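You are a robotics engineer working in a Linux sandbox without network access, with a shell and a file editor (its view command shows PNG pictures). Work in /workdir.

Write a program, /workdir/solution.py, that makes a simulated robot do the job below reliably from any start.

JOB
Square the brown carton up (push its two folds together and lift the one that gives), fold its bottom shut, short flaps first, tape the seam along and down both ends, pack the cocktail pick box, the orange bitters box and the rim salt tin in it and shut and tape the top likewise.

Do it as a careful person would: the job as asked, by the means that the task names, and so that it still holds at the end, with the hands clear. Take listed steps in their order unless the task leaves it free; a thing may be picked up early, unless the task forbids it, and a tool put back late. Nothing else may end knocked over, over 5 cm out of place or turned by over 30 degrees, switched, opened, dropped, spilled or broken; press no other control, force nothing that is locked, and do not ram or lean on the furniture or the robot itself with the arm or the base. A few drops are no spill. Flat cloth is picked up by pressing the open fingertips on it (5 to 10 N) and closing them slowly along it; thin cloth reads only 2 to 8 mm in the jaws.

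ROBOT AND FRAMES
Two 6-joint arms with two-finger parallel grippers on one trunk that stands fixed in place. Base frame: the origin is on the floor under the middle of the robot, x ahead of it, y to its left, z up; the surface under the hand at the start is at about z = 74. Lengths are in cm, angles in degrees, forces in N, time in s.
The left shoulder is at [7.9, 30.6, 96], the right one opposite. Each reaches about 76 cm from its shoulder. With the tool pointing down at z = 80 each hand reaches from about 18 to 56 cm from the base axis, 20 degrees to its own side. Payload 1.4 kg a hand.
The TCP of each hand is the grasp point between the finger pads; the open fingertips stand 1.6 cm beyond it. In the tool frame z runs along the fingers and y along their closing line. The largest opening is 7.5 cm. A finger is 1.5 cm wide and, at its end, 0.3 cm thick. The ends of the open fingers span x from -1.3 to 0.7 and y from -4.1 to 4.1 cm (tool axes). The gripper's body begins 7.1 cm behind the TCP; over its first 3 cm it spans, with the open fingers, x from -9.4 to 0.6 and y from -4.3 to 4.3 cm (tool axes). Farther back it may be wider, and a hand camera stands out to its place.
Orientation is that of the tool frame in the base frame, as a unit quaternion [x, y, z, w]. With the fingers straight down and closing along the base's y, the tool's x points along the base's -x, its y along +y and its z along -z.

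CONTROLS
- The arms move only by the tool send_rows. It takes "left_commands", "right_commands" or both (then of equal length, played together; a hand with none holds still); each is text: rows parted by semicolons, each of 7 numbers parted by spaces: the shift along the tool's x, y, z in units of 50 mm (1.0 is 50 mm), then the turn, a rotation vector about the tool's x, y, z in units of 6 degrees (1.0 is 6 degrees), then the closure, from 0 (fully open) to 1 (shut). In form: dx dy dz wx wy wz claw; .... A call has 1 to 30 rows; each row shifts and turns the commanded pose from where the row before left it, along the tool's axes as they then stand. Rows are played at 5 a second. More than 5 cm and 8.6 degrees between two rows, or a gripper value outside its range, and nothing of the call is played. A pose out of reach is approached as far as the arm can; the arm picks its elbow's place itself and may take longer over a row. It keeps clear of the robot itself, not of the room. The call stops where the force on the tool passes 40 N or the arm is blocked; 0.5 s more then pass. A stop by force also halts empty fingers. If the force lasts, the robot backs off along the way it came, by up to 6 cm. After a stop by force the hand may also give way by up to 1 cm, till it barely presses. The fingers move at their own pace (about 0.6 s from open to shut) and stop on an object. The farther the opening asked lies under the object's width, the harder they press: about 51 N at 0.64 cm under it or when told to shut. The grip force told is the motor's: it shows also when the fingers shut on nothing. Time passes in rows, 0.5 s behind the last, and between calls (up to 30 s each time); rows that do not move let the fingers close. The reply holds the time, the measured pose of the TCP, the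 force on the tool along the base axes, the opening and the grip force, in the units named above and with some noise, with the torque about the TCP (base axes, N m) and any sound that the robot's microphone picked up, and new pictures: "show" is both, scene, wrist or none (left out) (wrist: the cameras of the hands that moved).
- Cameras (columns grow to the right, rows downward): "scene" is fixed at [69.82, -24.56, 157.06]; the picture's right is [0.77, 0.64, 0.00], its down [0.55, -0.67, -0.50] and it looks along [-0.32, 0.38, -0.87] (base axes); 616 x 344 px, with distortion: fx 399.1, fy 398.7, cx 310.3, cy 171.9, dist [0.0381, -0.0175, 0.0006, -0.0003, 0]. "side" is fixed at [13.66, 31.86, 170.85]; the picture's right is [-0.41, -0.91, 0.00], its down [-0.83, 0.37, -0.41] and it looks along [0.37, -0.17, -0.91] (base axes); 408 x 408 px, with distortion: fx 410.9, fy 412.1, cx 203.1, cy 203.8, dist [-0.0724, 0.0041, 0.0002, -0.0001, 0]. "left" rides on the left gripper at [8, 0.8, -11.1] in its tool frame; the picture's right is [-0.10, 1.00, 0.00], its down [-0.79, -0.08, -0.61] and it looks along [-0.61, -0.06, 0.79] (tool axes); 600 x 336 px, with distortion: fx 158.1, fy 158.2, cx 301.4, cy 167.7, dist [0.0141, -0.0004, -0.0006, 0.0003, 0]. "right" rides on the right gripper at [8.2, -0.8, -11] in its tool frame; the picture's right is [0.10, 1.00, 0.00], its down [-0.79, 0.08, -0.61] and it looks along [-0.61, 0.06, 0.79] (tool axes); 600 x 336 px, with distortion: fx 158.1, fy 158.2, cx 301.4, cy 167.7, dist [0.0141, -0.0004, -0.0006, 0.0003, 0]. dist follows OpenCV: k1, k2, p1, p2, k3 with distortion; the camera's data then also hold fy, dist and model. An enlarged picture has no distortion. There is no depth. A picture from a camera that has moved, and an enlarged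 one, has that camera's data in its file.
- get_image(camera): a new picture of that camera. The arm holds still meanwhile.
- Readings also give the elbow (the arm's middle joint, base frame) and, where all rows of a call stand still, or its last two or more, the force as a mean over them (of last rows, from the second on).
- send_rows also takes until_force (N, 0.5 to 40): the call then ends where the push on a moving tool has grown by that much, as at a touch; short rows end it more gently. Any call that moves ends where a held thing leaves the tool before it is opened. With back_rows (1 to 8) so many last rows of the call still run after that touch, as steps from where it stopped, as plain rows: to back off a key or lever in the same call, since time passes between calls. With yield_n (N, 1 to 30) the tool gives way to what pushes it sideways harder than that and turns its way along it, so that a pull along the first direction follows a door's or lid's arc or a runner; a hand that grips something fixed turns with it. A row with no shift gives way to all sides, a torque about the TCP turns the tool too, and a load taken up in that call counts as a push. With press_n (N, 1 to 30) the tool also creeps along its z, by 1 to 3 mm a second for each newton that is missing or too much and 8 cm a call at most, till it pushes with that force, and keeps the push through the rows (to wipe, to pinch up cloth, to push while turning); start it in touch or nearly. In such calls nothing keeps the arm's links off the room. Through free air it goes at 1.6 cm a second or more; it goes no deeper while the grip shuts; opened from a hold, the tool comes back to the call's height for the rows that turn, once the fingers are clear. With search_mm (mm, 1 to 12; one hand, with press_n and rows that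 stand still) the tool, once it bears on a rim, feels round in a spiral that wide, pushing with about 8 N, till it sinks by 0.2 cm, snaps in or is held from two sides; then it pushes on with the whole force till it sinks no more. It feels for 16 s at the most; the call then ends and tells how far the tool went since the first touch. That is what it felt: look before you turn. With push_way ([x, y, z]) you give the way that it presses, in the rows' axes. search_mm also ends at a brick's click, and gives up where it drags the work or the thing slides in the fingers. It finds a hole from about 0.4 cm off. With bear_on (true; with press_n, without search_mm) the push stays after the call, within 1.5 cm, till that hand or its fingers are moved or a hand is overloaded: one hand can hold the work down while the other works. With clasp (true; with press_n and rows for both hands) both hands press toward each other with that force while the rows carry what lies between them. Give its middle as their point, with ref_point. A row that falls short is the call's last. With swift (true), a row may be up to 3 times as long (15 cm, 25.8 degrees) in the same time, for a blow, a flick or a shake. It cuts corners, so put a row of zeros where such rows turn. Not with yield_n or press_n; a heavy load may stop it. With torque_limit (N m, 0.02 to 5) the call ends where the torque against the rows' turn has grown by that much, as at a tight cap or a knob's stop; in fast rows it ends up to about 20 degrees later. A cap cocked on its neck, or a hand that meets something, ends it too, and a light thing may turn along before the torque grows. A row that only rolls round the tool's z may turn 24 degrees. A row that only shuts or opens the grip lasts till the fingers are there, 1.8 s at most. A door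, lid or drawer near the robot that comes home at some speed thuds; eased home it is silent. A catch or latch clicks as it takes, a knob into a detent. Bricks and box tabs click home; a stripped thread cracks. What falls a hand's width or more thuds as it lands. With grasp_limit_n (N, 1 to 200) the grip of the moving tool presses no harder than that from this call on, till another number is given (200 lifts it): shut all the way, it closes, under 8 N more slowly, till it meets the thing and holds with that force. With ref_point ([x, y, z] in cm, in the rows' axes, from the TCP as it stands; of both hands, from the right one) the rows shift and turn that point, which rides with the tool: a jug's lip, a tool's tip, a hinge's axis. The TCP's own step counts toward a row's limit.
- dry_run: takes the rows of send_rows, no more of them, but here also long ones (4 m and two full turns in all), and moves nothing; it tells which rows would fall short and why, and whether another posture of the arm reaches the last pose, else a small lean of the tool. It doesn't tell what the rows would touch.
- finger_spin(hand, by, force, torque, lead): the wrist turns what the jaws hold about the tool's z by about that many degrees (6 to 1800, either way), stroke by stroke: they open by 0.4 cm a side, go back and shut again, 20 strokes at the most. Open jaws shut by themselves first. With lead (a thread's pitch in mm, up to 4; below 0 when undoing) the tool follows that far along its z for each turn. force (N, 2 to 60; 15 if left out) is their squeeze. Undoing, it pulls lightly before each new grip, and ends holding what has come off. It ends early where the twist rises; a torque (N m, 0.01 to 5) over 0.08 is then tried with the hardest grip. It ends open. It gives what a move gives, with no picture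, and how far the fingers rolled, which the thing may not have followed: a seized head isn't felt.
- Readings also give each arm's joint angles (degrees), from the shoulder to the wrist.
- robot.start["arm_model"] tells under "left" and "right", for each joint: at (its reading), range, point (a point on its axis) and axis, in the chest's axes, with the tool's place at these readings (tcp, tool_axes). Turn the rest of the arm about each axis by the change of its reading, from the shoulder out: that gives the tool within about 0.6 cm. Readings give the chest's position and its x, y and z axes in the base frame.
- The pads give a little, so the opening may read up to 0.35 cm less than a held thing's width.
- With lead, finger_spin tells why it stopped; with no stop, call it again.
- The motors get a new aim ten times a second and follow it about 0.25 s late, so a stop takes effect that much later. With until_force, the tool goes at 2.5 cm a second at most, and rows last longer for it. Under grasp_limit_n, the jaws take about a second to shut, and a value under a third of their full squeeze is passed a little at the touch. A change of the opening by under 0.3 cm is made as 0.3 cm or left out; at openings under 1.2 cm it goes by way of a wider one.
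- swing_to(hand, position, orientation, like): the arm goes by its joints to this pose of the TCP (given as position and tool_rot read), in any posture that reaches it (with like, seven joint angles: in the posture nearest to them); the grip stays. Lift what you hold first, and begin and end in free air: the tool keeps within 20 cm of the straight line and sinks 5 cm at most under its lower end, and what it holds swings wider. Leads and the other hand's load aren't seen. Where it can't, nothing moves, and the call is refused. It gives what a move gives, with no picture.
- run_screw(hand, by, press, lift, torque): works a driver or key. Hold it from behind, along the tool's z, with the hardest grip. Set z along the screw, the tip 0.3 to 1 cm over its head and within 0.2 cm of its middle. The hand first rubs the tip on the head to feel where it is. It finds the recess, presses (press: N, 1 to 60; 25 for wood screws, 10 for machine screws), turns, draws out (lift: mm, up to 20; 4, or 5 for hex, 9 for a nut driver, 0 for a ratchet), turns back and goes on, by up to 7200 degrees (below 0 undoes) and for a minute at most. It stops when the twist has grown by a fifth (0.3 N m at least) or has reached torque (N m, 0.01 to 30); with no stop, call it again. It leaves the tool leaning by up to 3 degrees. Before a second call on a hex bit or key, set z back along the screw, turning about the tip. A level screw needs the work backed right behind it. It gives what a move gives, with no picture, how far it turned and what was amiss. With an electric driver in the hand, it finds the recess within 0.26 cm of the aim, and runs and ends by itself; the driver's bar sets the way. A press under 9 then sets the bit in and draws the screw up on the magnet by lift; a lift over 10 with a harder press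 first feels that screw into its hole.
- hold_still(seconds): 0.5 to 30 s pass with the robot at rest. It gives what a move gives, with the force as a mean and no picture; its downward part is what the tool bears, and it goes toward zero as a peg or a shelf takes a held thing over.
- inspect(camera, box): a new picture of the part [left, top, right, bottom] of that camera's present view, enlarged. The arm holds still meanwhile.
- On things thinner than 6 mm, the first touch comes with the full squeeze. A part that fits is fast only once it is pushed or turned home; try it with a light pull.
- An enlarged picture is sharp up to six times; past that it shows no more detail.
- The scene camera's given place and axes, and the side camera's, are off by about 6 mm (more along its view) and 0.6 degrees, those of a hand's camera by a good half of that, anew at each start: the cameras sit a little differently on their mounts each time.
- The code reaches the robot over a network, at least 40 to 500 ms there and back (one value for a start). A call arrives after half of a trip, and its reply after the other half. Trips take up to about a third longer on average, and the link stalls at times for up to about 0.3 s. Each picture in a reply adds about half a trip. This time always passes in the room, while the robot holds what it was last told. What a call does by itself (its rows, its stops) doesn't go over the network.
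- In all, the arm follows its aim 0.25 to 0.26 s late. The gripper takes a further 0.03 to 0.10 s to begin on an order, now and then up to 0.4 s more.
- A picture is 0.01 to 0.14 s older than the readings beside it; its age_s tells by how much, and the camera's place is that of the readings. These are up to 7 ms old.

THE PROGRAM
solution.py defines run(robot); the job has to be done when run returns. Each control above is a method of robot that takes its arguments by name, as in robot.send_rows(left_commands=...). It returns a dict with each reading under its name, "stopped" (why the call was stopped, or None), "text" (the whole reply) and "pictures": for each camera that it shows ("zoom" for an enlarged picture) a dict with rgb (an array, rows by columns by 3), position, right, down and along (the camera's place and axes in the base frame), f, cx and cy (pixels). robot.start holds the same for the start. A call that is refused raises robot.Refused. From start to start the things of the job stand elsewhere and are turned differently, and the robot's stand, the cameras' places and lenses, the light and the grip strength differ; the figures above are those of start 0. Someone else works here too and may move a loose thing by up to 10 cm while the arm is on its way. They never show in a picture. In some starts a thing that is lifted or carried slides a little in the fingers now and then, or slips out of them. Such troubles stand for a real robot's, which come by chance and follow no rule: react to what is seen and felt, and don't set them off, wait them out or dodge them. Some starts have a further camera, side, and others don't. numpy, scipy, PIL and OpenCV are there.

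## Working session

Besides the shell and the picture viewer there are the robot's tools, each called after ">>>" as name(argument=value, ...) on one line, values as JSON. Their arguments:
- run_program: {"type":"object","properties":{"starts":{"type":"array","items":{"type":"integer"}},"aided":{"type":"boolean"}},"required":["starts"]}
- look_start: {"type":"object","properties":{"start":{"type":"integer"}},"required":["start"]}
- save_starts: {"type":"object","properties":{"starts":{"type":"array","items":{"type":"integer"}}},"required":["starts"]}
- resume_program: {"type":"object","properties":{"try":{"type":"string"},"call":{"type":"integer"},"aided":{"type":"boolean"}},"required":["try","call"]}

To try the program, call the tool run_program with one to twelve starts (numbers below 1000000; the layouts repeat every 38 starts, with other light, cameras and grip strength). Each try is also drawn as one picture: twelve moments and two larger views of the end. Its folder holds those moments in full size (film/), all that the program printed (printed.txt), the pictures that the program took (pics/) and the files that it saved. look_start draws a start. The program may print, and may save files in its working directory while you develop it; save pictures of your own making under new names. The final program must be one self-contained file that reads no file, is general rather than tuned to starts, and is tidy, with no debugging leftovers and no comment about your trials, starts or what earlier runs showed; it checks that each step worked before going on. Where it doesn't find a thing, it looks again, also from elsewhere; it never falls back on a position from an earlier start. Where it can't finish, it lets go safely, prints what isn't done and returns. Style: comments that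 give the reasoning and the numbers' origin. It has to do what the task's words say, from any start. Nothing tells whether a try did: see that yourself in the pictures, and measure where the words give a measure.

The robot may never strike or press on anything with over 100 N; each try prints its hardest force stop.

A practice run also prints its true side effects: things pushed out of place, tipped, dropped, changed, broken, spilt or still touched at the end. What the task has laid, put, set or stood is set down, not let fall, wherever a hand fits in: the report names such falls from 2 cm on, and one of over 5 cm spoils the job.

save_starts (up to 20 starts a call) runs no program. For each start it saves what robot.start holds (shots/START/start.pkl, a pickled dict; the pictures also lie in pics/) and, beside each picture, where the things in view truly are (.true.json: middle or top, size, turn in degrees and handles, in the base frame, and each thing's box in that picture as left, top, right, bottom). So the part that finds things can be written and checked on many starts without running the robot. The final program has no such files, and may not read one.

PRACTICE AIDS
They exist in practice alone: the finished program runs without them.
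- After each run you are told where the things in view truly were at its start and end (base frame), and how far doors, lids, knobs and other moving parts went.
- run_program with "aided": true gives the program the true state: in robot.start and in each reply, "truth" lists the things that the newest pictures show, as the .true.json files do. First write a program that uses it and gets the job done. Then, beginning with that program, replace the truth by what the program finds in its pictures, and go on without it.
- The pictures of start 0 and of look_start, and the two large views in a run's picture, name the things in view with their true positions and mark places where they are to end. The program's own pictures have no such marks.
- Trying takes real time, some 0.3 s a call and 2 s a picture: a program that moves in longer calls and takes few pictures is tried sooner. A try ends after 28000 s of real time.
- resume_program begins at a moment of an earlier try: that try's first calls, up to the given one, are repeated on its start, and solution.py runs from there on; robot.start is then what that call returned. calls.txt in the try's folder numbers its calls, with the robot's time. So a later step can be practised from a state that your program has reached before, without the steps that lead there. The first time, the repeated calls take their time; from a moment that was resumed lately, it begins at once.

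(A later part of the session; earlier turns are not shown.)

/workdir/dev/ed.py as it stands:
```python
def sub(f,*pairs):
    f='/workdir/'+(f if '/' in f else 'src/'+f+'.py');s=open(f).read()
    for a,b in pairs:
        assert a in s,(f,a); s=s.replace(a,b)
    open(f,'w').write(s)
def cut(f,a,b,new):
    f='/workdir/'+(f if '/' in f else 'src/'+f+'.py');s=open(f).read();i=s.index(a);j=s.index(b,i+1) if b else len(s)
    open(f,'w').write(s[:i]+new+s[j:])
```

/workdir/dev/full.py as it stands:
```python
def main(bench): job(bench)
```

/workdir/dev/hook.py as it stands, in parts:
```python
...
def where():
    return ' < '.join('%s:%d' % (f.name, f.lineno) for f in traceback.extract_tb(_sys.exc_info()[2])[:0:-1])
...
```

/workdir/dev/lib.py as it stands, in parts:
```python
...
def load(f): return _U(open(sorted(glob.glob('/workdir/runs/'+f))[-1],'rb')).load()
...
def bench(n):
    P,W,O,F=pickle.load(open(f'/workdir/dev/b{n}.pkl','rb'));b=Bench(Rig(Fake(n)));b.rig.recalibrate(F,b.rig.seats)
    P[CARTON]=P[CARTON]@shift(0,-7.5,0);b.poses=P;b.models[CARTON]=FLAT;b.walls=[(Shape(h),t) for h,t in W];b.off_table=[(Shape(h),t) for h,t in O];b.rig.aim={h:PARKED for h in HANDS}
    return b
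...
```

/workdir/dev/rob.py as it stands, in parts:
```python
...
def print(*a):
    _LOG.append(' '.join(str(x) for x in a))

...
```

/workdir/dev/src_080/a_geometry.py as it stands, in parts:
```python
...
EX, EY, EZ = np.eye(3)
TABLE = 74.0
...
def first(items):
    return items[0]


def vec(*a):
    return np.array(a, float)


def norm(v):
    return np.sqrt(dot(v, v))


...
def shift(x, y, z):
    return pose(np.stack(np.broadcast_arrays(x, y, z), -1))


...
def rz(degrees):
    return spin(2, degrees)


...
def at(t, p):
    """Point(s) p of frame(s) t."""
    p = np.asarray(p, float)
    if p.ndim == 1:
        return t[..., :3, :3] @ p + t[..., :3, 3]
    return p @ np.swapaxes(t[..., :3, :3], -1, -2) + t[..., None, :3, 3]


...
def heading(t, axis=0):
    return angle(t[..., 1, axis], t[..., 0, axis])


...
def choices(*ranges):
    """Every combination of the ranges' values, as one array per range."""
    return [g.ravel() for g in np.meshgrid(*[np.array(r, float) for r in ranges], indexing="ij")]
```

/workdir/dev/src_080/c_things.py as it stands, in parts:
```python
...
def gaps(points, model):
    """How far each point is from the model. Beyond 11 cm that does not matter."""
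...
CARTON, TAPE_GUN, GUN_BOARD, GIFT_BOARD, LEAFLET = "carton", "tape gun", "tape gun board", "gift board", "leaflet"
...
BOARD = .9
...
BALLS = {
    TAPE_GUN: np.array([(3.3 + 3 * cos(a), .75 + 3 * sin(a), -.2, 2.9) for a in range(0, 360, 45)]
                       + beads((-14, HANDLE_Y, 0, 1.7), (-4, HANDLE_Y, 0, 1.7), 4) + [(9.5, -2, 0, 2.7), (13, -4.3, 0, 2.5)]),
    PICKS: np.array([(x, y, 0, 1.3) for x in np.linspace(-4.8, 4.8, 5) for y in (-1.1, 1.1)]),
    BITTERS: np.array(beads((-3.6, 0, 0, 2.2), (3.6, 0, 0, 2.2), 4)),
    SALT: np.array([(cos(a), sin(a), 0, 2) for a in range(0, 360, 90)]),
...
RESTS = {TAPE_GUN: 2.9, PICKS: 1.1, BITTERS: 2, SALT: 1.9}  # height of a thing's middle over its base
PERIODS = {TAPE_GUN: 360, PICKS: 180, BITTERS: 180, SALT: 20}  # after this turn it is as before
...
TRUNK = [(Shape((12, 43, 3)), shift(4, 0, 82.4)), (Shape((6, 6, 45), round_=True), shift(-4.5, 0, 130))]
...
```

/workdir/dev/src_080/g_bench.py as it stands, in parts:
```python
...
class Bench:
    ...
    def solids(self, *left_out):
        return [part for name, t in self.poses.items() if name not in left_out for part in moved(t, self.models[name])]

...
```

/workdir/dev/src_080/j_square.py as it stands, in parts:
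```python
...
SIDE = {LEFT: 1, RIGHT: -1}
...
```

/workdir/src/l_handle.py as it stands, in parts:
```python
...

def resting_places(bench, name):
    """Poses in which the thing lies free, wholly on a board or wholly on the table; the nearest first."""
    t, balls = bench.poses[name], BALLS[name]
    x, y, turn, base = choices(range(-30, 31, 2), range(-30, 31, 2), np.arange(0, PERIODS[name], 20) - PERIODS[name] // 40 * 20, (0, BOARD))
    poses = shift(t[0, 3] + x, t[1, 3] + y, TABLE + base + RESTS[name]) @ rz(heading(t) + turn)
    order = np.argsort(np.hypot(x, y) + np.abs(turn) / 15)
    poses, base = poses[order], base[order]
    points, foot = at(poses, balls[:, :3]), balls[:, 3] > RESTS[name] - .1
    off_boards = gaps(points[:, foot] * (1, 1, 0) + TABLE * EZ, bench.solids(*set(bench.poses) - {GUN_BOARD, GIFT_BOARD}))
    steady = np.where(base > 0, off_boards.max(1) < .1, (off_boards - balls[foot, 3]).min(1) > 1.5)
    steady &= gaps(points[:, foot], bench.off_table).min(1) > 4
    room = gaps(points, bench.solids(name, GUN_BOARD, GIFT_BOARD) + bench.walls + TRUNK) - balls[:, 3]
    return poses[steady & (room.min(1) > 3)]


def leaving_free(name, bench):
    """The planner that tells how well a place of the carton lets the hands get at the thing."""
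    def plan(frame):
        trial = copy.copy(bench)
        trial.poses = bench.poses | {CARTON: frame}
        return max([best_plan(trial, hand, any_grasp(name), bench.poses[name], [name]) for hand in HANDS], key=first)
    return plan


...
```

View /workdir/view/p.png

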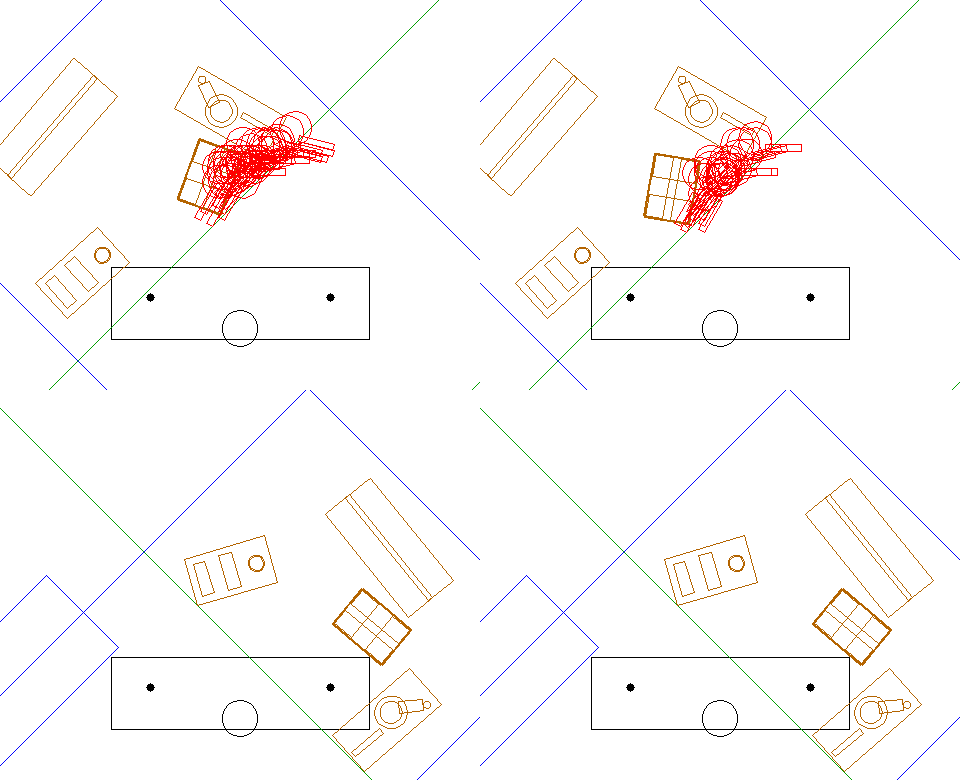

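```bash
cd /workdir/dev && cat > e_tmp.py <<'E'
from ed import *
cut('l_handle','def resting_places','def leaving_free','''def resting_places(bench, name):
    """Poses in which the thing lies free, wholly on a board or wholly on the table; roomy and near ones first."""
    t, balls = bench.poses[name], BALLS[name]
    x, y, turn, base = choices(range(-30, 31, 2), range(-30, 31, 2), np.arange(0, PERIODS[name], 20) - PERIODS[name] // 40 * 20, (0, BOARD))
    poses = shift(t[0, 3] + x, t[1, 3] + y, TABLE + base + RESTS[name]) @ rz(heading(t) + turn)
    points, foot = at(poses, balls[:, :3]), balls[:, 3] > RESTS[name] - .1
    off_boards = gaps(points[:, foot] * (1, 1, 0) + TABLE * EZ, bench.solids(*set(bench.poses) - {GUN_BOARD, GIFT_BOARD}))
    room = np.minimum.reduce([
        np.where(base > 0, 9 * (off_boards.max(1) < .1), (off_boards - balls[foot, 3]).min(1) + 1),
        gaps(points[:, foot], bench.off_table).min(1) - .5,
        (gaps(points, bench.solids(name, GUN_BOARD, GIFT_BOARD) + bench.walls + TRUNK) - balls[:, 3]).min(1)])
    order = np.argsort(np.hypot(x, y) + np.abs(turn) / 15 + 100 * (room < 3))
    return poses[order[room[order] > 1.2]]


''')
E
python3 e_tmp.py; V=2 python3 t21.py 0 12
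```

```text
12 slide -1 1 37.4 20.11 81.85 38  21  81.85 -30.0|slide 1|square 1|<1 1s>|carry 1|fold .69|pos -1 .69 32 27 -164 106|carry 1|pos -1 .69 32 27 -164 151|carry 1|fold .69|fold 1|fold 1|<2 8s>|pos -1 .80 46 11.3 163 -164|carry 1|fetch gun -1 .20 False|fetch gun -1 .20 False|pos -1 .65 45 10.2 153 163|carry 1|fetch gun -1 1 -10 -12  0 20.00|take gun 1 right|take gun 1 right|tape .65|edge 0 -0 -0 0|-0 -0 0 |<3 52s>|carry .60|pos -1 1 44 9 143 153|carry .60|carry 1|<4 53s>|pos -1 .63 40 19 -137 143|carry 1|take cocktail pick box .79 left|packed cocktail pick box 1 0 |<5 72s>|take orange bitters box .44 left|packed orange bitters box 1 0 |<6 72s>|take rim salt tin .65 left|packed rim salt tin 1 0 |<7 73s>|fold .89|fold .58|fold 1|fold 1|<8 75s>|pos -1 .88 44 12 163 -137|carry 1|fetch gun .22 .20 False|take gun .22 right|tape .88|edge 0 -0 -0 0|-0 -0 0 |<9 81s>|take gun 1 right|<10 81s> 81s
```

```bash
cd /workdir/dev && cat > t60.py <<'E'
"""things that jump while no hand is near"""
from lib import *
for run in sys.argv[1:]:
  for d in sorted(glob.glob('/workdir/runs/'+run+'*')):
    try: calls,_=pickle.load(open(d+'/calls.pkl','rb'))
    except: continue
    last={};out=[];near={}
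    for n,k,r in calls:
        for name,p in last.items():
            if 'left_position' in r: near[name]=min(near[name],*[norm(vec(*r[h+'_position'])-p) for h in HANDS])
        for t in r.get('truth',[]):
            nm=t['name']
            if nm in ('red tape gun',*GOODS,'brown carton','gift board','tape gun board') and 'left_position' in r:
                p=vec(*t['centre'])
                if nm in last and norm(p-last[nm])>2 and abs(p[2]-last[nm][2])<1 and near[nm]>(22 if 'cart' in nm else 12) and (nm not in GOODS or norm(last[nm]-last['brown carton'])>17): out.append((n,nm,(p-last[nm]).round(1).tolist()))
                last[nm]=p;near[nm]=min(norm(vec(*r[h+'_position'])-p) for h in HANDS)
    side=bool(glob.glob(d+'/pics/*side*'))
    if out or not side: print(d[-11:],'' if side else 'NO SIDE',out[:3])
E
python3 t60.py 072 075 078 079 080; ./B full.py
```

```text
/072_start0 NO SIDE [(1300, 'red tape gun', [0.3, -2.4, 0.0])]
072_start13 NO SIDE []
072_start19 NO SIDE []
072_start20 NO SIDE []
072_start21 NO SIDE []
072_start23 NO SIDE []
072_start24 NO SIDE []
/072_start8 NO SIDE []
```

```bash
cd /workdir && for d in shots/*; do ls $d/pics | grep -q side || echo -n "$d "; done; ls shots | wc -l; df -h /workdir | tail -1; du -sh runs; python3 -c "print([38*k+l for k,l in zip(range(1001,30000,1777),(12,28,19,24,25,34,37,3,16,7,13,2))])"
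```

```text
40
/dev/vda        252G  9.5G   72G  12% /
8.0G	runs
[38050, 105592, 173109, 240640, 308167, 375702, 443231, 510723, 578262, 645779, 713311, 780826]
```

>>> run_program(starts=[38050,105592,173109,240640,308167,375702,443231,510723,578262,645779,713311,780826])

```text
start 38050: the program ran to its end; ended at 704 s after 312 calls; force stops 0; side effects: none; picture: runs/082_start38050/film.png
truly, at the start (base frame, cm): brown carton middle [32.1, 25.4, 74.2], turned -44.0 degrees; cocktail pick box middle [13.7, 52.9, 76.0], turned 42.0 degrees; brown carton inside top [28.9, 22.2, 81.8], turned -44.0 degrees; orange bitters box middle [7.7, 59.6, 76.9], turned 42.0 degrees; rim salt tin middle [19.9, 45.9, 76.8], turned 42.0 degrees; brown carton back bottom flap middle [36.6, 8.5, 75.1], turned to 0.0 degrees (shut 90.0, open 0.0); gift board middle [14.0, 52.5, 74.4], turned 42.0 degrees; brown carton front bottom flap middle [25.9, 19.0, 74.2], turned to 0.0 degrees (shut 90.0, open 0.0); brown carton left bottom flap middle [24.0, 21.4, 74.8], turned to 0.0 degrees (shut 90.0, open 0.0); brown carton back wall middle [42.8, 14.9, 75.1], turned to 178.0 degrees (shut 90.0, open 0.0); brown carton left wall middle [29.9, 27.5, 74.8], turned to 2.0 degrees (shut 90.0, open 0.0); brown carton back top flap middle [49.0, 21.3, 75.1], turned to 0.0 degrees (shut 90.0, open 0.0); brown carton front top flap middle [38.2, 31.7, 74.2], turned to 0.0 degrees (shut 90.0, open 0.0); brown carton left top flap middle [35.8, 33.5, 74.8], turned to 0.0 degrees (shut 90.0, open 0.0); red tape gun middle [66.9, 3.0, 77.8], turned 60.0 degrees
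truly, at the end (base frame, cm): brown carton middle [41.2, 2.4, 86.6], turned -30.0 degrees; cocktail pick box middle [13.7, 52.9, 76.0], turned 42.0 degrees; brown carton inside top [45.1, 9.1, 91.1], turned -30.0 degrees; orange bitters box middle [7.7, 59.6, 76.9], turned 42.0 degrees; rim salt tin middle [19.9, 45.9, 76.8], turned 42.0 degrees; brown carton left bottom flap middle [39.3, 12.2, 91.2], turned to 91.9 degrees (shut 90.0, open 0.0); brown carton left wall middle [36.1, 14.3, 86.6], turned to 87.4 degrees (shut 90.0, open 0.0); brown carton front bottom flap middle [42.7, 5.1, 94.0], turned to 52.7 degrees (shut 90.0, open 0.0); brown carton back bottom flap middle [48.0, 12.7, 94.0], turned to 52.7 degrees (shut 90.0, open 0.0); brown carton left top flap middle [36.1, 14.3, 78.2], turned to -0.0 degrees (shut 90.0, open 0.0); brown carton back wall middle [49.5, 15.4, 86.6], turned to 92.6 degrees (shut 90.0, open 0.0); brown carton right bottom flap middle [51.4, 5.6, 91.3], turned to 90.8 degrees (shut 90.0, open 0.0); brown carton front top flap middle [41.2, 2.5, 77.8], turned to 0.9 degrees (shut 90.0, open 0.0); brown carton back top flap middle [49.5, 15.3, 77.8], turned to 1.3 degrees (shut 90.0, open 0.0); brown carton right wall middle [54.6, 3.5, 86.6], turned to 87.4 degrees (shut 90.0, open 0.0); brown carton right top flap middle [54.6, 3.5, 78.2], turned to 0.0 degrees (shut 90.0, open 0.0)
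truly, parts that move: brown carton back bottom flap turns from 90 (shut) to 0 (open) degrees: 0 at the start, 0 to 90.4 on the way, 52.7 at the end; brown carton front bottom flap turns from 90 (shut) to 0 (open) degrees: 0 at the start, 0 to 90.4 on the way, 52.7 at the end; brown carton left bottom flap turns from 90 (shut) to 0 (open) degrees: 0 at the start, 0 to 154.4 on the way, 91.9 at the end; brown carton back wall turns from 90 (shut) to 0 (open) degrees: 178 at the start, 45 to 178 on the way, 92.6 at the end; brown carton left wall turns from 90 (shut) to 0 (open) degrees: 2 at the start, 2 to 135 on the way, 87.4 at the end; brown carton back top flap turns from 90 (shut) to 0 (open) degrees: 0 at the start, 0 to 3.2 on the way, 1.3 at the end; brown carton front top flap turns from 90 (shut) to 0 (open) degrees: 0 at the start, -0.1 to 1.8 on the way, 0.9 at the end; brown carton left top flap turns from 90 (shut) to 0 (open) degrees: 0 at the start, 0 to 0 on the way, -0 at the end

start 105592: the program ran to its end; ended at 936 s after 465 calls; force stops 1, the hardest at 40 N; side effects: none; picture: runs/082_start105592/film.png
truly, at the start (base frame, cm): cocktail pick box middle [59.5, -10.3, 76.0], turned 17.0 degrees; brown carton inside top [36.2, -23.5, 81.8], turned -144.0 degrees; orange bitters box middle [56.8, -1.7, 76.9], turned 17.0 degrees; rim salt tin middle [62.2, -19.2, 76.8], turned 17.0 degrees; brown carton back bottom flap middle [21.4, -28.6, 75.1], turned to 0.0 degrees (shut 90.0, open 0.0); brown carton back wall middle [26.6, -35.9, 75.1], turned to 178.0 degrees (shut 90.0, open 0.0); brown carton right bottom flap middle [19.2, -30.7, 74.4], turned to -0.0 degrees (shut 90.0, open 0.0); brown carton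 right wall middle [24.1, -37.6, 74.4], turned to 2.0 degrees (shut 90.0, open 0.0); brown carton front bottom flap middle [33.6, -19.9, 74.2], turned to 0.0 degrees (shut 90.0, open 0.0); brown carton back top flap middle [31.8, -43.1, 75.1], turned to 0.0 degrees (shut 90.0, open 0.0); brown carton left bottom flap middle [36.3, -18.5, 74.8], turned to 0.0 degrees (shut 90.0, open 0.0); brown carton left wall middle [41.2, -25.4, 74.8], turned to 2.0 degrees (shut 90.0, open 0.0); brown carton right top flap middle [29.1, -44.5, 74.4], turned to -0.0 degrees (shut 90.0, open 0.0); brown carton front top flap middle [44.0, -34.4, 74.2], turned to 0.0 degrees (shut 90.0, open 0.0); brown carton left top flap middle [46.2, -32.3, 74.8], turned to 0.0 degrees (shut 90.0, open 0.0); red tape gun middle [18.5, -56.7, 77.8], turned -37.0 degrees
truly, at the end (base frame, cm): brown carton middle [45.9, -24.7, 74.2], turned 118.0 degrees; cocktail pick box middle [59.5, -10.2, 76.0], turned 17.0 degrees; orange bitters box middle [56.9, -1.6, 76.9], turned 17.0 degrees; rim salt tin middle [62.3, -19.1, 76.8], turned 17.0 degrees; brown carton back top flap middle [38.0, -28.9, 89.4], turned to 1.5 degrees (shut 90.0, open 0.0); brown carton back wall middle [45.8, -24.7, 89.5], turned to 90.3 degrees (shut 90.0, open 0.0); brown carton right top flap middle [33.3, -19.3, 81.8], turned to 0.1 degrees (shut 90.0, open 0.0); brown carton left top flap middle [43.5, -38.1, 81.9], turned to 0.2 degrees (shut 90.0, open 0.0); brown carton back bottom flap middle [50.3, -22.3, 85.7], turned to 90.2 degrees (shut 90.0, open 0.0); brown carton right wall middle [40.8, -15.3, 81.9], turned to 89.7 degrees (shut 90.0, open 0.0); brown carton left wall middle [50.9, -34.1, 81.9], turned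 to 89.7 degrees (shut 90.0, open 0.0); brown carton front top flap middle [38.1, -28.9, 74.3], turned to 1.1 degrees (shut 90.0, open 0.0); brown carton left bottom flap middle [53.2, -28.5, 81.8], turned to 90.8 degrees (shut 90.0, open 0.0); brown carton front bottom flap middle [50.3, -22.3, 78.0], turned to 90.4 degrees (shut 90.0, open 0.0); red tape gun middle [18.6, -56.9, 77.8], turned 3.0 degrees; tape gun board middle [18.7, -57.2, 74.4], turned -127.0 degrees
truly, parts that move: brown carton back bottom flap turns from 90 (shut) to 0 (open) degrees: 0 at the start, 0 to 90.4 on the way, 90.2 at the end; brown carton back wall turns from 90 (shut) to 0 (open) degrees: 178 at the start, 45 to 178 on the way, 90.3 at the end; brown carton right bottom flap turns from 90 (shut) to 0 (open) degrees: -0 at the start, -0 to 152.3 on the way, 90.8 at the end; brown carton right wall turns from 90 (shut) to 0 (open) degrees: 2 at the start, 2 to 135 on the way, 89.7 at the end; brown carton front bottom flap turns from 90 (shut) to 0 (open) degrees: 0 at the start, -0.1 to 90.4 on the way, 90.4 at the end; brown carton back top flap turns from 90 (shut) to 0 (open) degrees: 0 at the start, 0 to 3.6 on the way, 1.5 at the end; brown carton left bottom flap turns from 90 (shut) to 0 (open) degrees: 0 at the start, 0 to 152.4 on the way, 90.8 at the end; brown carton left wall turns from 90 (shut) to 0 (open) degrees: 2 at the start, 2 to 135 on the way, 89.7 at the end

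start 173109: the program ran to its end; ended at 1911 s after 970 calls; force stops 0; side effects: none; picture: runs/082_start173109/film.png
truly, at the start (base frame, cm): brown carton middle [45.0, 10.5, 74.2], turned -66.0 degrees; cocktail pick box middle [51.6, 47.6, 76.0], turned -18.0 degrees; brown carton inside top [40.9, 8.7, 81.8], turned -66.0 degrees; orange bitters box middle [54.5, 56.1, 76.9], turned -18.0 degrees; rim salt tin middle [48.7, 38.7, 76.8], turned -18.0 degrees; brown carton left bottom flap middle [36.0, 9.8, 74.8], turned to 0.0 degrees (shut 90.0, open 0.0); brown carton front bottom flap middle [36.9, 6.9, 74.2], turned to 0.0 degrees (shut 90.0, open 0.0); brown carton back bottom flap middle [43.1, -6.8, 75.1], turned to 0.0 degrees (shut 90.0, open 0.0); brown carton left wall middle [43.8, 13.3, 74.8], turned to 2.0 degrees (shut 90.0, open 0.0); brown carton back wall middle [51.2, -3.1, 75.1], turned to 178.0 degrees (shut 90.0, open 0.0); brown carton left top flap middle [51.5, 16.8, 74.8], turned to 0.0 degrees (shut 90.0, open 0.0); brown carton front top flap middle [53.1, 14.2, 74.2], turned to 0.0 degrees (shut 90.0, open 0.0); brown carton back top flap middle [59.3, 0.5, 75.1], turned to 0.0 degrees (shut 90.0, open 0.0); gift board middle [51.5, 47.1, 74.4], turned -18.0 degrees; red tape gun middle [49.0, -31.1, 77.8], turned 4.0 degrees; tape gun board middle [49.5, -31.4, 74.4], turned -86.0 degrees
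truly, at the end (base frame, cm): brown carton middle [52.8, 16.0, 79.2], turned -23.0 degrees; brown carton left top flap middle [43.7, 11.7, 83.9], turned to 90.0 degrees (shut 90.0, open 0.0); brown carton left wall middle [40.2, 13.1, 79.2], turned to 87.5 degrees (shut 90.0, open 0.0); brown carton front top flap middle [51.2, 12.5, 84.3], turned to 90.3 degrees (shut 90.0, open 0.0); brown carton back top flap middle [48.7, 5.2, 84.3], turned to 90.2 degrees (shut 90.0, open 0.0); brown carton back wall middle [47.2, 1.7, 79.2], turned to 92.5 degrees (shut 90.0, open 0.0); brown carton right top flap middle [56.2, 6.0, 83.9], turned to 90.0 degrees (shut 90.0, open 0.0); red tape gun middle [49.0, -31.4, 77.8], turned 4.0 degrees; brown carton right wall middle [59.8, 4.6, 79.2], turned to 87.5 degrees (shut 90.0, open 0.0); tape gun board middle [49.5, -31.4, 74.4], turned -86.0 degrees
truly, parts that move: brown carton left bottom flap turns from 90 (shut) to 0 (open) degrees: 0 at the start, 0 to 155 on the way, 89.7 at the end; brown carton front bottom flap turns from 90 (shut) to 0 (open) degrees: 0 at the start, -14.2 to 90.5 on the way, 89.9 at the end; brown carton back bottom flap turns from 90 (shut) to 0 (open) degrees: 0 at the start, -9.8 to 90.4 on the way, 90 at the end; brown carton left wall turns from 90 (shut) to 0 (open) degrees: 2 at the start, 2 to 135 on the way, 87.5 at the end; brown carton back wall turns from 90 (shut) to 0 (open) degrees: 178 at the start, 45 to 178 on the way, 92.5 at the end; brown carton left top flap turns from 90 (shut) to 0 (open) degrees: 0 at the start, 0 to 121 on the way, 90 at the end; brown carton front top flap turns from 90 (shut) to 0 (open) degrees: 0 at the start, -0.5 to 90.4 on the way, 90.3 at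 the end; brown carton back top flap turns from 90 (shut) to 0 (open) degrees: 0 at the start, -1 to 90.3 on the way, 90.2 at the end

start 240640: the program ran to its end; ended at 1472 s after 695 calls; force stops 1, the hardest at 40 N; side effects: none; picture: runs/082_start240640/film.png
truly, at the start (base frame, cm): brown carton middle [41.7, 10.4, 74.2], turned -72.0 degrees; cocktail pick box middle [54.0, 43.2, 76.0], turned -89.0 degrees; brown carton inside top [37.5, 9.0, 81.8], turned -72.0 degrees; orange bitters box middle [63.0, 43.3, 76.9], turned -89.0 degrees; rim salt tin middle [44.7, 43.1, 76.8], turned -89.0 degrees; brown carton left bottom flap middle [32.7, 10.7, 74.8], turned to 0.0 degrees (shut 90.0, open 0.0); brown carton front bottom flap middle [33.3, 7.7, 74.2], turned to 0.0 degrees (shut 90.0, open 0.0); brown carton back bottom flap middle [37.8, -6.6, 75.1], turned to 0.0 degrees (shut 90.0, open 0.0); brown carton left wall middle [40.8, 13.2, 74.8], turned to 2.0 degrees (shut 90.0, open 0.0); brown carton back wall middle [46.3, -3.9, 75.1], turned to 178.0 degrees (shut 90.0, open 0.0); brown carton left top flap middle [48.9, 15.8, 74.8], turned to 0.0 degrees (shut 90.0, open 0.0); brown carton front top flap middle [50.2, 13.1, 74.2], turned to 0.0 degrees (shut 90.0, open 0.0); brown carton back top flap middle [54.8, -1.2, 75.1], turned to 0.0 degrees (shut 90.0, open 0.0); gift board middle [53.5, 43.2, 74.4], turned -89.0 degrees; red tape gun middle [46.8, -30.0, 77.8], turned -10.0 degrees; tape gun board middle [47.2, -30.4, 74.4], turned -100.0 degrees
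truly, at the end (base frame, cm): brown carton middle [52.8, -2.0, 79.2], turned -85.0 degrees; brown carton back top flap middle [41.4, -3.7, 84.3], turned to 90.2 degrees (shut 90.0, open 0.0); brown carton left top flap middle [44.7, 3.8, 83.9], turned to 90.0 degrees (shut 90.0, open 0.0); brown carton right top flap middle [45.7, -9.9, 83.9], turned to 90.0 degrees (shut 90.0, open 0.0); brown carton back wall middle [37.6, -4.0, 79.2], turned to 92.5 degrees (shut 90.0, open 0.0); brown carton left wall middle [44.2, 7.6, 79.2], turned to 87.5 degrees (shut 90.0, open 0.0); brown carton right wall middle [46.2, -13.6, 79.2], turned to 87.5 degrees (shut 90.0, open 0.0); brown carton front top flap middle [49.0, -2.3, 84.3], turned to 90.3 degrees (shut 90.0, open 0.0); brown carton left bottom flap middle [44.7, 3.8, 74.5], turned to 89.7 degrees (shut 90.0, open 0.0); red tape gun middle [47.9, -30.3, 77.8], turned -10.0 degrees; tape gun board middle [47.2, -30.4, 74.4], turned -100.0 degrees
truly, parts that move: brown carton left bottom flap turns from 90 (shut) to 0 (open) degrees: 0 at the start, 0 to 155.4 on the way, 89.7 at the end; brown carton front bottom flap turns from 90 (shut) to 0 (open) degrees: 0 at the start, -31.9 to 90.4 on the way, 90 at the end; brown carton back bottom flap turns from 90 (shut) to 0 (open) degrees: 0 at the start, 0 to 90.4 on the way, 90 at the end; brown carton left wall turns from 90 (shut) to 0 (open) degrees: 2 at the start, 2 to 135 on the way, 87.5 at the end; brown carton back wall turns from 90 (shut) to 0 (open) degrees: 178 at the start, 45 to 178 on the way, 92.5 at the end; brown carton left top flap turns from 90 (shut) to 0 (open) degrees: 0 at the start, 0 to 118.7 on the way, 90 at the end; brown carton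 front top flap turns from 90 (shut) to 0 (open) degrees: 0 at the start, -2.1 to 90.3 on the way, 90.3 at the end; brown carton back top flap turns from 90 (shut) to 0 (open) degrees: 0 at the start, -2.4 to 90.3 on the way, 90.2 at the end

start 308167: the program ran to its end; ended at 1988 s after 925 calls; force stops 0; side effects: none; picture: runs/082_start308167/film.png
truly, at the start (base frame, cm): brown carton middle [41.5, 9.4, 74.2], turned -56.0 degrees; cocktail pick box middle [57.3, 36.7, 76.0], turned 117.0 degrees; brown carton inside top [37.8, 6.9, 81.8], turned -56.0 degrees; orange bitters box middle [49.3, 32.5, 76.9], turned 117.0 degrees; rim salt tin middle [65.5, 41.0, 76.8], turned 117.0 degrees; brown carton left bottom flap middle [32.8, 7.1, 74.8], turned to 0.0 degrees (shut 90.0, open 0.0); brown carton front bottom flap middle [34.2, 4.4, 74.2], turned to 0.0 degrees (shut 90.0, open 0.0); brown carton left wall middle [39.8, 11.9, 74.8], turned to 2.0 degrees (shut 90.0, open 0.0); brown carton back bottom flap middle [42.6, -8.0, 75.1], turned to 0.0 degrees (shut 90.0, open 0.0); brown carton left top flap middle [46.9, 16.6, 74.8], turned to 0.0 degrees (shut 90.0, open 0.0); brown carton front top flap middle [48.9, 14.3, 74.2], turned to 0.0 degrees (shut 90.0, open 0.0); brown carton back wall middle [49.9, -3.0, 75.1], turned to 178.0 degrees (shut 90.0, open 0.0); gift board middle [57.7, 36.9, 74.4], turned 117.0 degrees; brown carton back top flap middle [57.3, 1.9, 75.1], turned to 0.0 degrees (shut 90.0, open 0.0); red tape gun middle [47.4, -31.3, 77.8], turned 0.0 degrees; tape gun board middle [47.8, -31.7, 74.4], turned -90.0 degrees
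truly, at the end (base frame, cm): brown carton middle [41.2, -0.9, 79.2], turned 155.0 degrees; brown carton right top flap middle [38.1, 9.1, 83.9], turned to 90.0 degrees (shut 90.0, open 0.0); brown carton right wall middle [34.6, 10.7, 79.2], turned to 88.4 degrees (shut 90.0, open 0.0); brown carton back top flap middle [45.7, 9.7, 84.3], turned to 90.3 degrees (shut 90.0, open 0.0); brown carton front top flap middle [42.8, 2.5, 84.3], turned to 90.3 degrees (shut 90.0, open 0.0); brown carton back wall middle [47.4, 13.1, 79.2], turned to 91.6 degrees (shut 90.0, open 0.0); brown carton left top flap middle [50.4, 3.1, 83.9], turned to 90.0 degrees (shut 90.0, open 0.0); brown carton left wall middle [53.9, 1.6, 79.2], turned to 88.4 degrees (shut 90.0, open 0.0); red tape gun middle [47.5, -31.3, 77.8], turned 1.0 degrees; tape gun board middle [47.8, -31.7, 74.4], turned -90.0 degrees
truly, parts that move: brown carton left bottom flap turns from 90 (shut) to 0 (open) degrees: 0 at the start, 0 to 151 on the way, 89.7 at the end; brown carton front bottom flap turns from 90 (shut) to 0 (open) degrees: 0 at the start, -34.8 to 90.4 on the way, 90 at the end; brown carton left wall turns from 90 (shut) to 0 (open) degrees: 2 at the start, 2 to 135 on the way, 88.4 at the end; brown carton back bottom flap turns from 90 (shut) to 0 (open) degrees: 0 at the start, -13.3 to 90.4 on the way, 90 at the end; brown carton left top flap turns from 90 (shut) to 0 (open) degrees: 0 at the start, -0.6 to 148.7 on the way, 90 at the end; brown carton front top flap turns from 90 (shut) to 0 (open) degrees: 0 at the start, -1.2 to 90.3 on the way, 90.3 at the end; brown carton back wall turns from 90 (shut) to 0 (open) degrees: 178 at the start, 45 to 178 on the way, 91.6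 at the end; brown carton back top flap turns from 90 (shut) to 0 (open) degrees: 0 at the start, -6.7 to 90.3 on the way, 90.3 at the end

start 375702: the program ran to its end; ended at 1583 s after 816 calls; force stops 0; side effects: none; picture: runs/082_start375702/film.png
truly, at the start (base frame, cm): brown carton middle [46.2, 13.0, 74.2], turned -80.0 degrees; cocktail pick box middle [46.3, 47.6, 76.0], turned -76.0 degrees; brown carton inside top [41.8, 12.3, 81.8], turned -80.0 degrees; orange bitters box middle [55.1, 49.7, 76.9], turned -76.0 degrees; rim salt tin middle [37.3, 45.5, 76.8], turned -76.0 degrees; brown carton back bottom flap middle [40.0, -3.3, 75.1], turned to 0.0 degrees (shut 90.0, open 0.0); brown carton front bottom flap middle [37.4, 11.5, 74.2], turned to 0.0 degrees (shut 90.0, open 0.0); brown carton left bottom flap middle [37.3, 14.5, 74.8], turned to 0.0 degrees (shut 90.0, open 0.0); brown carton right bottom flap middle [40.9, -6.2, 74.4], turned to -0.0 degrees (shut 90.0, open 0.0); gift board middle [45.9, 47.5, 74.4], turned -76.0 degrees; brown carton back wall middle [48.7, -1.7, 75.1], turned to 178.0 degrees (shut 90.0, open 0.0); brown carton left wall middle [45.6, 16.0, 74.8], turned to 2.0 degrees (shut 90.0, open 0.0); brown carton right wall middle [49.3, -4.7, 74.4], turned to 2.0 degrees (shut 90.0, open 0.0); brown carton left top flap middle [54.0, 17.5, 74.8], turned to 0.0 degrees (shut 90.0, open 0.0); brown carton back top flap middle [57.5, -0.2, 75.1], turned to 0.0 degrees (shut 90.0, open 0.0); brown carton front top flap middle [54.9, 14.6, 74.2], turned to 0.0 degrees (shut 90.0, open 0.0)
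truly, at the end (base frame, cm): brown carton middle [46.6, 8.8, 79.2], turned -28.0 degrees; brown carton left top flap middle [37.3, 5.3, 83.9], turned to 90.0 degrees (shut 90.0, open 0.0); brown carton left wall middle [33.9, 6.9, 79.2], turned to 87.5 degrees (shut 90.0, open 0.0); brown carton back top flap middle [41.8, -1.6, 84.3], turned to 90.2 degrees (shut 90.0, open 0.0); brown carton back wall middle [40.0, -5.0, 79.2], turned to 92.5 degrees (shut 90.0, open 0.0); brown carton front top flap middle [44.9, 5.5, 84.3], turned to 90.3 degrees (shut 90.0, open 0.0); brown carton right top flap middle [49.3, -1.4, 83.9], turned to 90.3 degrees (shut 90.0, open 0.0); red tape gun middle [47.5, -24.5, 77.8], turned -11.0 degrees; brown carton right wall middle [52.8, -3.1, 79.2], turned to 87.5 degrees (shut 90.0, open 0.0); tape gun board middle [48.0, -25.2, 74.4], turned -101.0 degrees
truly, parts that move: brown carton back bottom flap turns from 90 (shut) to 0 (open) degrees: 0 at the start, -1 to 90.4 on the way, 90 at the end; brown carton front bottom flap turns from 90 (shut) to 0 (open) degrees: 0 at the start, 0 to 90.4 on the way, 90 at the end; brown carton left bottom flap turns from 90 (shut) to 0 (open) degrees: 0 at the start, 0 to 152 on the way, 89.7 at the end; brown carton right bottom flap turns from 90 (shut) to 0 (open) degrees: -0 at the start, -0 to 154.9 on the way, 89.7 at the end; brown carton back wall turns from 90 (shut) to 0 (open) degrees: 178 at the start, 45 to 178 on the way, 92.5 at the end; brown carton left wall turns from 90 (shut) to 0 (open) degrees: 2 at the start, 2 to 135 on the way, 87.5 at the end; brown carton right wall turns from 90 (shut) to 0 (open) degrees: 2 at the start, 2 to 135 on the way, 87.5 at the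 end; brown carton left top flap turns from 90 (shut) to 0 (open) degrees: 0 at the start, 0 to 118.1 on the way, 90 at the end

start 443231: the program ran to its end; ended at 1047 s after 479 calls; force stops 0; side effects: none; picture: runs/082_start443231/film.png
truly, at the start (base frame, cm): brown carton middle [40.3, 11.5, 74.2], turned -85.0 degrees; cocktail pick box middle [54.3, 41.6, 76.0], turned -30.0 degrees; brown carton inside top [35.8, 11.1, 81.8], turned -85.0 degrees; orange bitters box middle [58.8, 49.4, 76.9], turned -30.0 degrees; rim salt tin middle [49.6, 33.6, 76.8], turned -30.0 degrees; brown carton back bottom flap middle [32.7, -4.2, 75.1], turned to 0.0 degrees (shut 90.0, open 0.0); brown carton front bottom flap middle [31.4, 10.7, 74.2], turned to 0.0 degrees (shut 90.0, open 0.0); brown carton right bottom flap middle [33.3, -7.2, 74.4], turned to -0.0 degrees (shut 90.0, open 0.0); brown carton left bottom flap middle [31.5, 13.8, 74.8], turned to 0.0 degrees (shut 90.0, open 0.0); brown carton back wall middle [41.5, -3.5, 75.1], turned to 178.0 degrees (shut 90.0, open 0.0); brown carton right wall middle [41.8, -6.5, 74.4], turned to 2.0 degrees (shut 90.0, open 0.0); brown carton left wall middle [40.0, 14.5, 74.8], turned to 2.0 degrees (shut 90.0, open 0.0); brown carton back top flap middle [50.4, -2.7, 75.1], turned to 0.0 degrees (shut 90.0, open 0.0); brown carton right top flap middle [50.3, -5.7, 74.4], turned to -0.0 degrees (shut 90.0, open 0.0); brown carton front top flap middle [49.1, 12.2, 74.2], turned to 0.0 degrees (shut 90.0, open 0.0); brown carton left top flap middle [48.5, 15.2, 74.8], turned to 0.0 degrees (shut 90.0, open 0.0)
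truly, at the end (base frame, cm): brown carton middle [43.8, -20.3, 86.6], turned -22.0 degrees; cocktail pick box middle [54.3, 41.6, 76.0], turned -30.0 degrees; brown carton inside top [46.7, -13.2, 91.1], turned -22.0 degrees; orange bitters box middle [58.8, 49.4, 76.9], turned -30.0 degrees; rim salt tin middle [49.6, 33.6, 76.8], turned -30.0 degrees; brown carton front bottom flap middle [44.9, -17.6, 94.0], turned to 52.4 degrees (shut 90.0, open 0.0); brown carton left bottom flap middle [40.5, -10.9, 91.2], turned to 91.2 degrees (shut 90.0, open 0.0); brown carton left wall middle [37.1, -9.3, 86.6], turned to 87.9 degrees (shut 90.0, open 0.0); brown carton back bottom flap middle [49.1, -8.8, 94.5], turned to 43.9 degrees (shut 90.0, open 0.0); brown carton right bottom flap middle [53.4, -15.8, 91.2], turned to 92.3 degrees (shut 90.0, open 0.0); brown carton left top flap middle [37.1, -9.3, 78.1], turned to -0.2 degrees (shut 90.0, open 0.0); brown carton front top flap middle [44.0, -19.9, 77.8], turned to 6.5 degrees (shut 90.0, open 0.0); brown carton back wall middle [50.1, -6.3, 86.6], turned to 92.1 degrees (shut 90.0, open 0.0); brown carton right wall middle [56.9, -17.3, 86.6], turned to 87.9 degrees (shut 90.0, open 0.0); tape gun board middle [43.8, -31.5, 74.4], turned -104.0 degrees; brown carton back top flap middle [50.1, -6.2, 77.8], turned to -0.8 degrees (shut 90.0, open 0.0)
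truly, parts that move: brown carton back bottom flap turns from 90 (shut) to 0 (open) degrees: 0 at the start, 0 to 90.4 on the way, 43.9 at the end; brown carton front bottom flap turns from 90 (shut) to 0 (open) degrees: 0 at the start, 0 to 90.4 on the way, 52.4 at the end; brown carton right bottom flap turns from 90 (shut) to 0 (open) degrees: -0 at the start, -0 to 154.5 on the way, 92.3 at the end; brown carton left bottom flap turns from 90 (shut) to 0 (open) degrees: 0 at the start, 0 to 151.9 on the way, 91.2 at the end; brown carton back wall turns from 90 (shut) to 0 (open) degrees: 178 at the start, 45 to 178 on the way, 92.1 at the end; brown carton right wall turns from 90 (shut) to 0 (open) degrees: 2 at the start, 2 to 135 on the way, 87.9 at the end; brown carton left wall turns from 90 (shut) to 0 (open) degrees: 2 at the start, 2 to 135 on the way, 87.9 at the end; brown carton back top flap turns from 90 (shut) to 0 (open) degrees: 0 at the start, -4.9 to 12 on the way, -0.8 at the end

start 510723: the program ran to its end; ended at 1524 s after 798 calls; force stops 0; side effects: none; picture: runs/082_start510723/film.png
truly, at the start (base frame, cm): cocktail pick box middle [58.7, -1.2, 76.0], turned -112.0 degrees; brown carton inside top [32.2, -12.7, 81.8], turned -139.0 degrees; orange bitters box middle [67.0, -4.6, 76.9], turned -112.0 degrees; rim salt tin middle [50.0, 2.2, 76.8], turned -112.0 degrees; brown carton back wall middle [23.8, -25.9, 75.1], turned to 178.0 degrees (shut 90.0, open 0.0); brown carton back top flap middle [29.6, -32.6, 75.1], turned to 0.0 degrees (shut 90.0, open 0.0); brown carton right top flap middle [27.1, -34.3, 74.4], turned to -0.0 degrees (shut 90.0, open 0.0); brown carton left bottom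 flap middle [31.8, -7.7, 74.8], turned to 0.0 degrees (shut 90.0, open 0.0); brown carton front top flap middle [40.9, -22.8, 74.2], turned to 0.0 degrees (shut 90.0, open 0.0); brown carton back bottom flap middle [18.0, -19.2, 75.1], turned to 0.0 degrees (shut 90.0, open 0.0); brown carton left wall middle [37.4, -14.1, 74.8], turned to 2.0 degrees (shut 90.0, open 0.0); brown carton left top flap middle [42.9, -20.5, 74.8], turned to 0.0 degrees (shut 90.0, open 0.0); brown carton front bottom flap middle [29.3, -9.4, 74.2], turned to 0.0 degrees (shut 90.0, open 0.0); gift board middle [58.2, -1.1, 74.4], turned -112.0 degrees; red tape gun middle [8.6, -52.9, 77.8], turned -30.0 degrees; carton leaflet middle [56.0, -53.5, 87.3], turned -131.0 degrees
truly, at the end (base frame, cm): brown carton middle [47.3, -15.0, 79.2], turned -65.0 degrees; brown carton back top flap middle [37.1, -20.3, 84.3], turned to 90.2 degrees (shut 90.0, open 0.0); brown carton left top flap middle [37.7, -12.2, 83.9], turned to 90.0 degrees (shut 90.0, open 0.0); brown carton right top flap middle [43.2, -24.8, 83.9], turned to 90.0 degrees (shut 90.0, open 0.0); brown carton back wall middle [33.6, -21.9, 79.2], turned to 92.3 degrees (shut 90.0, open 0.0); brown carton front top flap middle [43.9, -16.6, 84.3], turned to 90.3 degrees (shut 90.0, open 0.0); brown carton left wall middle [36.0, -8.8, 79.2], turned to 87.7 degrees (shut 90.0, open 0.0); brown carton right wall middle [44.9, -28.2, 79.2], turned to 87.7 degrees (shut 90.0, open 0.0); red tape gun middle [8.9, -52.8, 77.8], turned -29.0 degrees
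truly, parts that move: brown carton back wall turns from 90 (shut) to 0 (open) degrees: 178 at the start, 45 to 178 on the way, 92.3 at the end; brown carton back top flap turns from 90 (shut) to 0 (open) degrees: 0 at the start, -0.7 to 90.3 on the way, 90.2 at the end; brown carton right top flap turns from 90 (shut) to 0 (open) degrees: -0 at the start, -0 to 148 on the way, 90 at the end; brown carton left bottom flap turns from 90 (shut) to 0 (open) degrees: 0 at the start, -4.3 to 154.3 on the way, 89.7 at the end; brown carton front top flap turns from 90 (shut) to 0 (open) degrees: 0 at the start, 0 to 90.3 on the way, 90.3 at the end; brown carton back bottom flap turns from 90 (shut) to 0 (open) degrees: 0 at the start, -1.5 to 90.4 on the way, 90 at the end; brown carton left wall turns from 90 (shut) to 0 (open) degrees: 2 at the start, 2 to 135 on the way, 87.7 at the end; brown carton left top flap turns from 90 (shut) to 0 (open) degrees: 0 at the start, -0.5 to 127.6 on the way, 90 at the end

start 578262: the program ran to its end; ended at 2472 s after 1164 calls; force stops 1, the hardest at 42 N; side effects: none; picture: runs/082_start578262/film.png
truly, at the start (base frame, cm): brown carton middle [31.0, 29.6, 74.2], turned -60.0 degrees; cocktail pick box middle [8.4, 53.8, 76.0], turned -136.0 degrees; brown carton inside top [27.1, 27.4, 81.8], turned -60.0 degrees; orange bitters box middle [14.6, 47.3, 76.9], turned -136.0 degrees; rim salt tin middle [2.0, 60.5, 76.8], turned -136.0 degrees; gift board middle [8.1, 54.2, 74.4], turned -136.0 degrees; brown carton left top flap middle [36.9, 36.4, 74.8], turned to 0.0 degrees (shut 90.0, open 0.0); brown carton left wall middle [29.5, 32.2, 74.8], turned to 2.0 degrees (shut 90.0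, open 0.0); brown carton left bottom flap middle [22.1, 28.0, 74.8], turned to 0.0 degrees (shut 90.0, open 0.0); brown carton front top flap middle [38.7, 34.0, 74.2], turned to 0.0 degrees (shut 90.0, open 0.0); carton leaflet middle [60.3, 61.3, 87.3], turned -33.0 degrees; brown carton front bottom flap middle [23.3, 25.2, 74.2], turned to 0.0 degrees (shut 90.0, open 0.0)
truly, at the end (base frame, cm): brown carton middle [52.7, 29.4, 79.2], turned -29.0 degrees; brown carton left top flap middle [43.4, 26.0, 83.9], turned to 90.0 degrees (shut 90.0, open 0.0); brown carton left wall middle [39.9, 27.7, 79.2], turned to 87.6 degrees (shut 90.0, open 0.0); brown carton back top flap middle [47.7, 19.0, 84.3], turned to 90.3 degrees (shut 90.0, open 0.0); brown carton front top flap middle [50.9, 26.1, 84.3], turned to 90.3 degrees (shut 90.0, open 0.0); brown carton back wall middle [45.9, 15.7, 79.2], turned to 92.4 degrees (shut 90.0, open 0.0); brown carton right top flap middle [55.3, 19.1, 83.9], turned to 90.0 degrees (shut 90.0, open 0.0); brown carton right wall middle [58.7, 17.4, 79.2], turned to 87.6 degrees (shut 90.0, open 0.0)
truly, parts that move: brown carton left top flap turns from 90 (shut) to 0 (open) degrees: 0 at the start, 0 to 118.7 on the way, 90 at the end; brown carton left wall turns from 90 (shut) to 0 (open) degrees: 2 at the start, 2 to 135 on the way, 87.6 at the end; brown carton left bottom flap turns from 90 (shut) to 0 (open) degrees: 0 at the start, 0 to 152.2 on the way, 89.7 at the end; brown carton front top flap turns from 90 (shut) to 0 (open) degrees: 0 at the start, -0.1 to 90.5 on the way, 90.3 at the end; brown carton front bottom flap turns from 90 (shut) to 0 (open) degrees: 0 at the start, 0 to 90.4 on the way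, 89.8 at the end; brown carton back wall turns from 90 (shut) to 0 (open) degrees: 178 at the start, 45 to 178 on the way, 92.4 at the end; brown carton back bottom flap turns from 90 (shut) to 0 (open) degrees: 0 at the start, 0 to 90.4 on the way, 90 at the end; brown carton right wall turns from 90 (shut) to 0 (open) degrees: 2 at the start, 2 to 135 on the way, 87.6 at the end

start 645779: the program ran to its end; ended at 1410 s after 720 calls; force stops 0; side effects: none; picture: runs/082_start645779/film.png
truly, at the start (base frame, cm): brown carton middle [41.3, 7.4, 74.2], turned -50.0 degrees; cocktail pick box middle [38.1, 35.5, 76.0], turned 94.0 degrees; brown carton inside top [37.8, 4.5, 81.8], turned -50.0 degrees; orange bitters box middle [29.1, 35.0, 76.9], turned 94.0 degrees; rim salt tin middle [47.4, 36.1, 76.8], turned 94.0 degrees; brown carton left bottom flap middle [32.8, 4.2, 74.8], turned to 0.0 degrees (shut 90.0, open 0.0); brown carton front bottom flap middle [34.5, 1.7, 74.2], turned to 0.0 degrees (shut 90.0, open 0.0); brown carton left wall middle [39.3, 9.7, 74.8], turned to 2.0 degrees (shut 90.0, open 0.0); gift board middle [38.6, 35.6, 74.4], turned 94.0 degrees; brown carton back bottom flap middle [44.1, -9.8, 75.1], turned to 0.0 degrees (shut 90.0, open 0.0); brown carton right bottom flap middle [46.3, -11.9, 74.4], turned to -0.0 degrees (shut 90.0, open 0.0); brown carton left top flap middle [45.9, 15.1, 74.8], turned to 0.0 degrees (shut 90.0, open 0.0); brown carton back wall middle [50.9, -4.1, 75.1], turned to 178.0 degrees (shut 90.0, open 0.0); brown carton front top flap middle [48.1, 13.1, 74.2], turned to 0.0 degrees (shut 90.0, open 0.0); brown carton back top flap middle [57.7, 1.5, 75.1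], turned to 0.0 degrees (shut 90.0, open 0.0); red tape gun middle [43.4, -33.6, 77.8], turned 2.0 degrees
truly, at the end (base frame, cm): brown carton middle [49.2, 16.2, 79.2], turned -22.0 degrees; brown carton left top flap middle [40.3, 11.7, 83.9], turned to 90.0 degrees (shut 90.0, open 0.0); brown carton left wall middle [36.7, 13.0, 79.2], turned to 87.4 degrees (shut 90.0, open 0.0); brown carton front top flap middle [47.7, 12.7, 84.3], turned to 90.3 degrees (shut 90.0, open 0.0); brown carton back top flap middle [45.4, 5.3, 84.3], turned to 90.3 degrees (shut 90.0, open 0.0); brown carton back wall middle [44.0, 1.8, 79.2], turned to 92.6 degrees (shut 90.0, open 0.0); brown carton right top flap middle [52.9, 6.3, 83.9], turned to 90.0 degrees (shut 90.0, open 0.0); gift board middle [38.6, 35.6, 74.4], turned 94.0 degrees; red tape gun middle [43.0, -33.7, 77.8], turned 3.0 degrees; brown carton right wall middle [56.5, 5.0, 79.2], turned to 87.4 degrees (shut 90.0, open 0.0); tape gun board middle [43.9, -33.9, 74.4], turned -88.0 degrees
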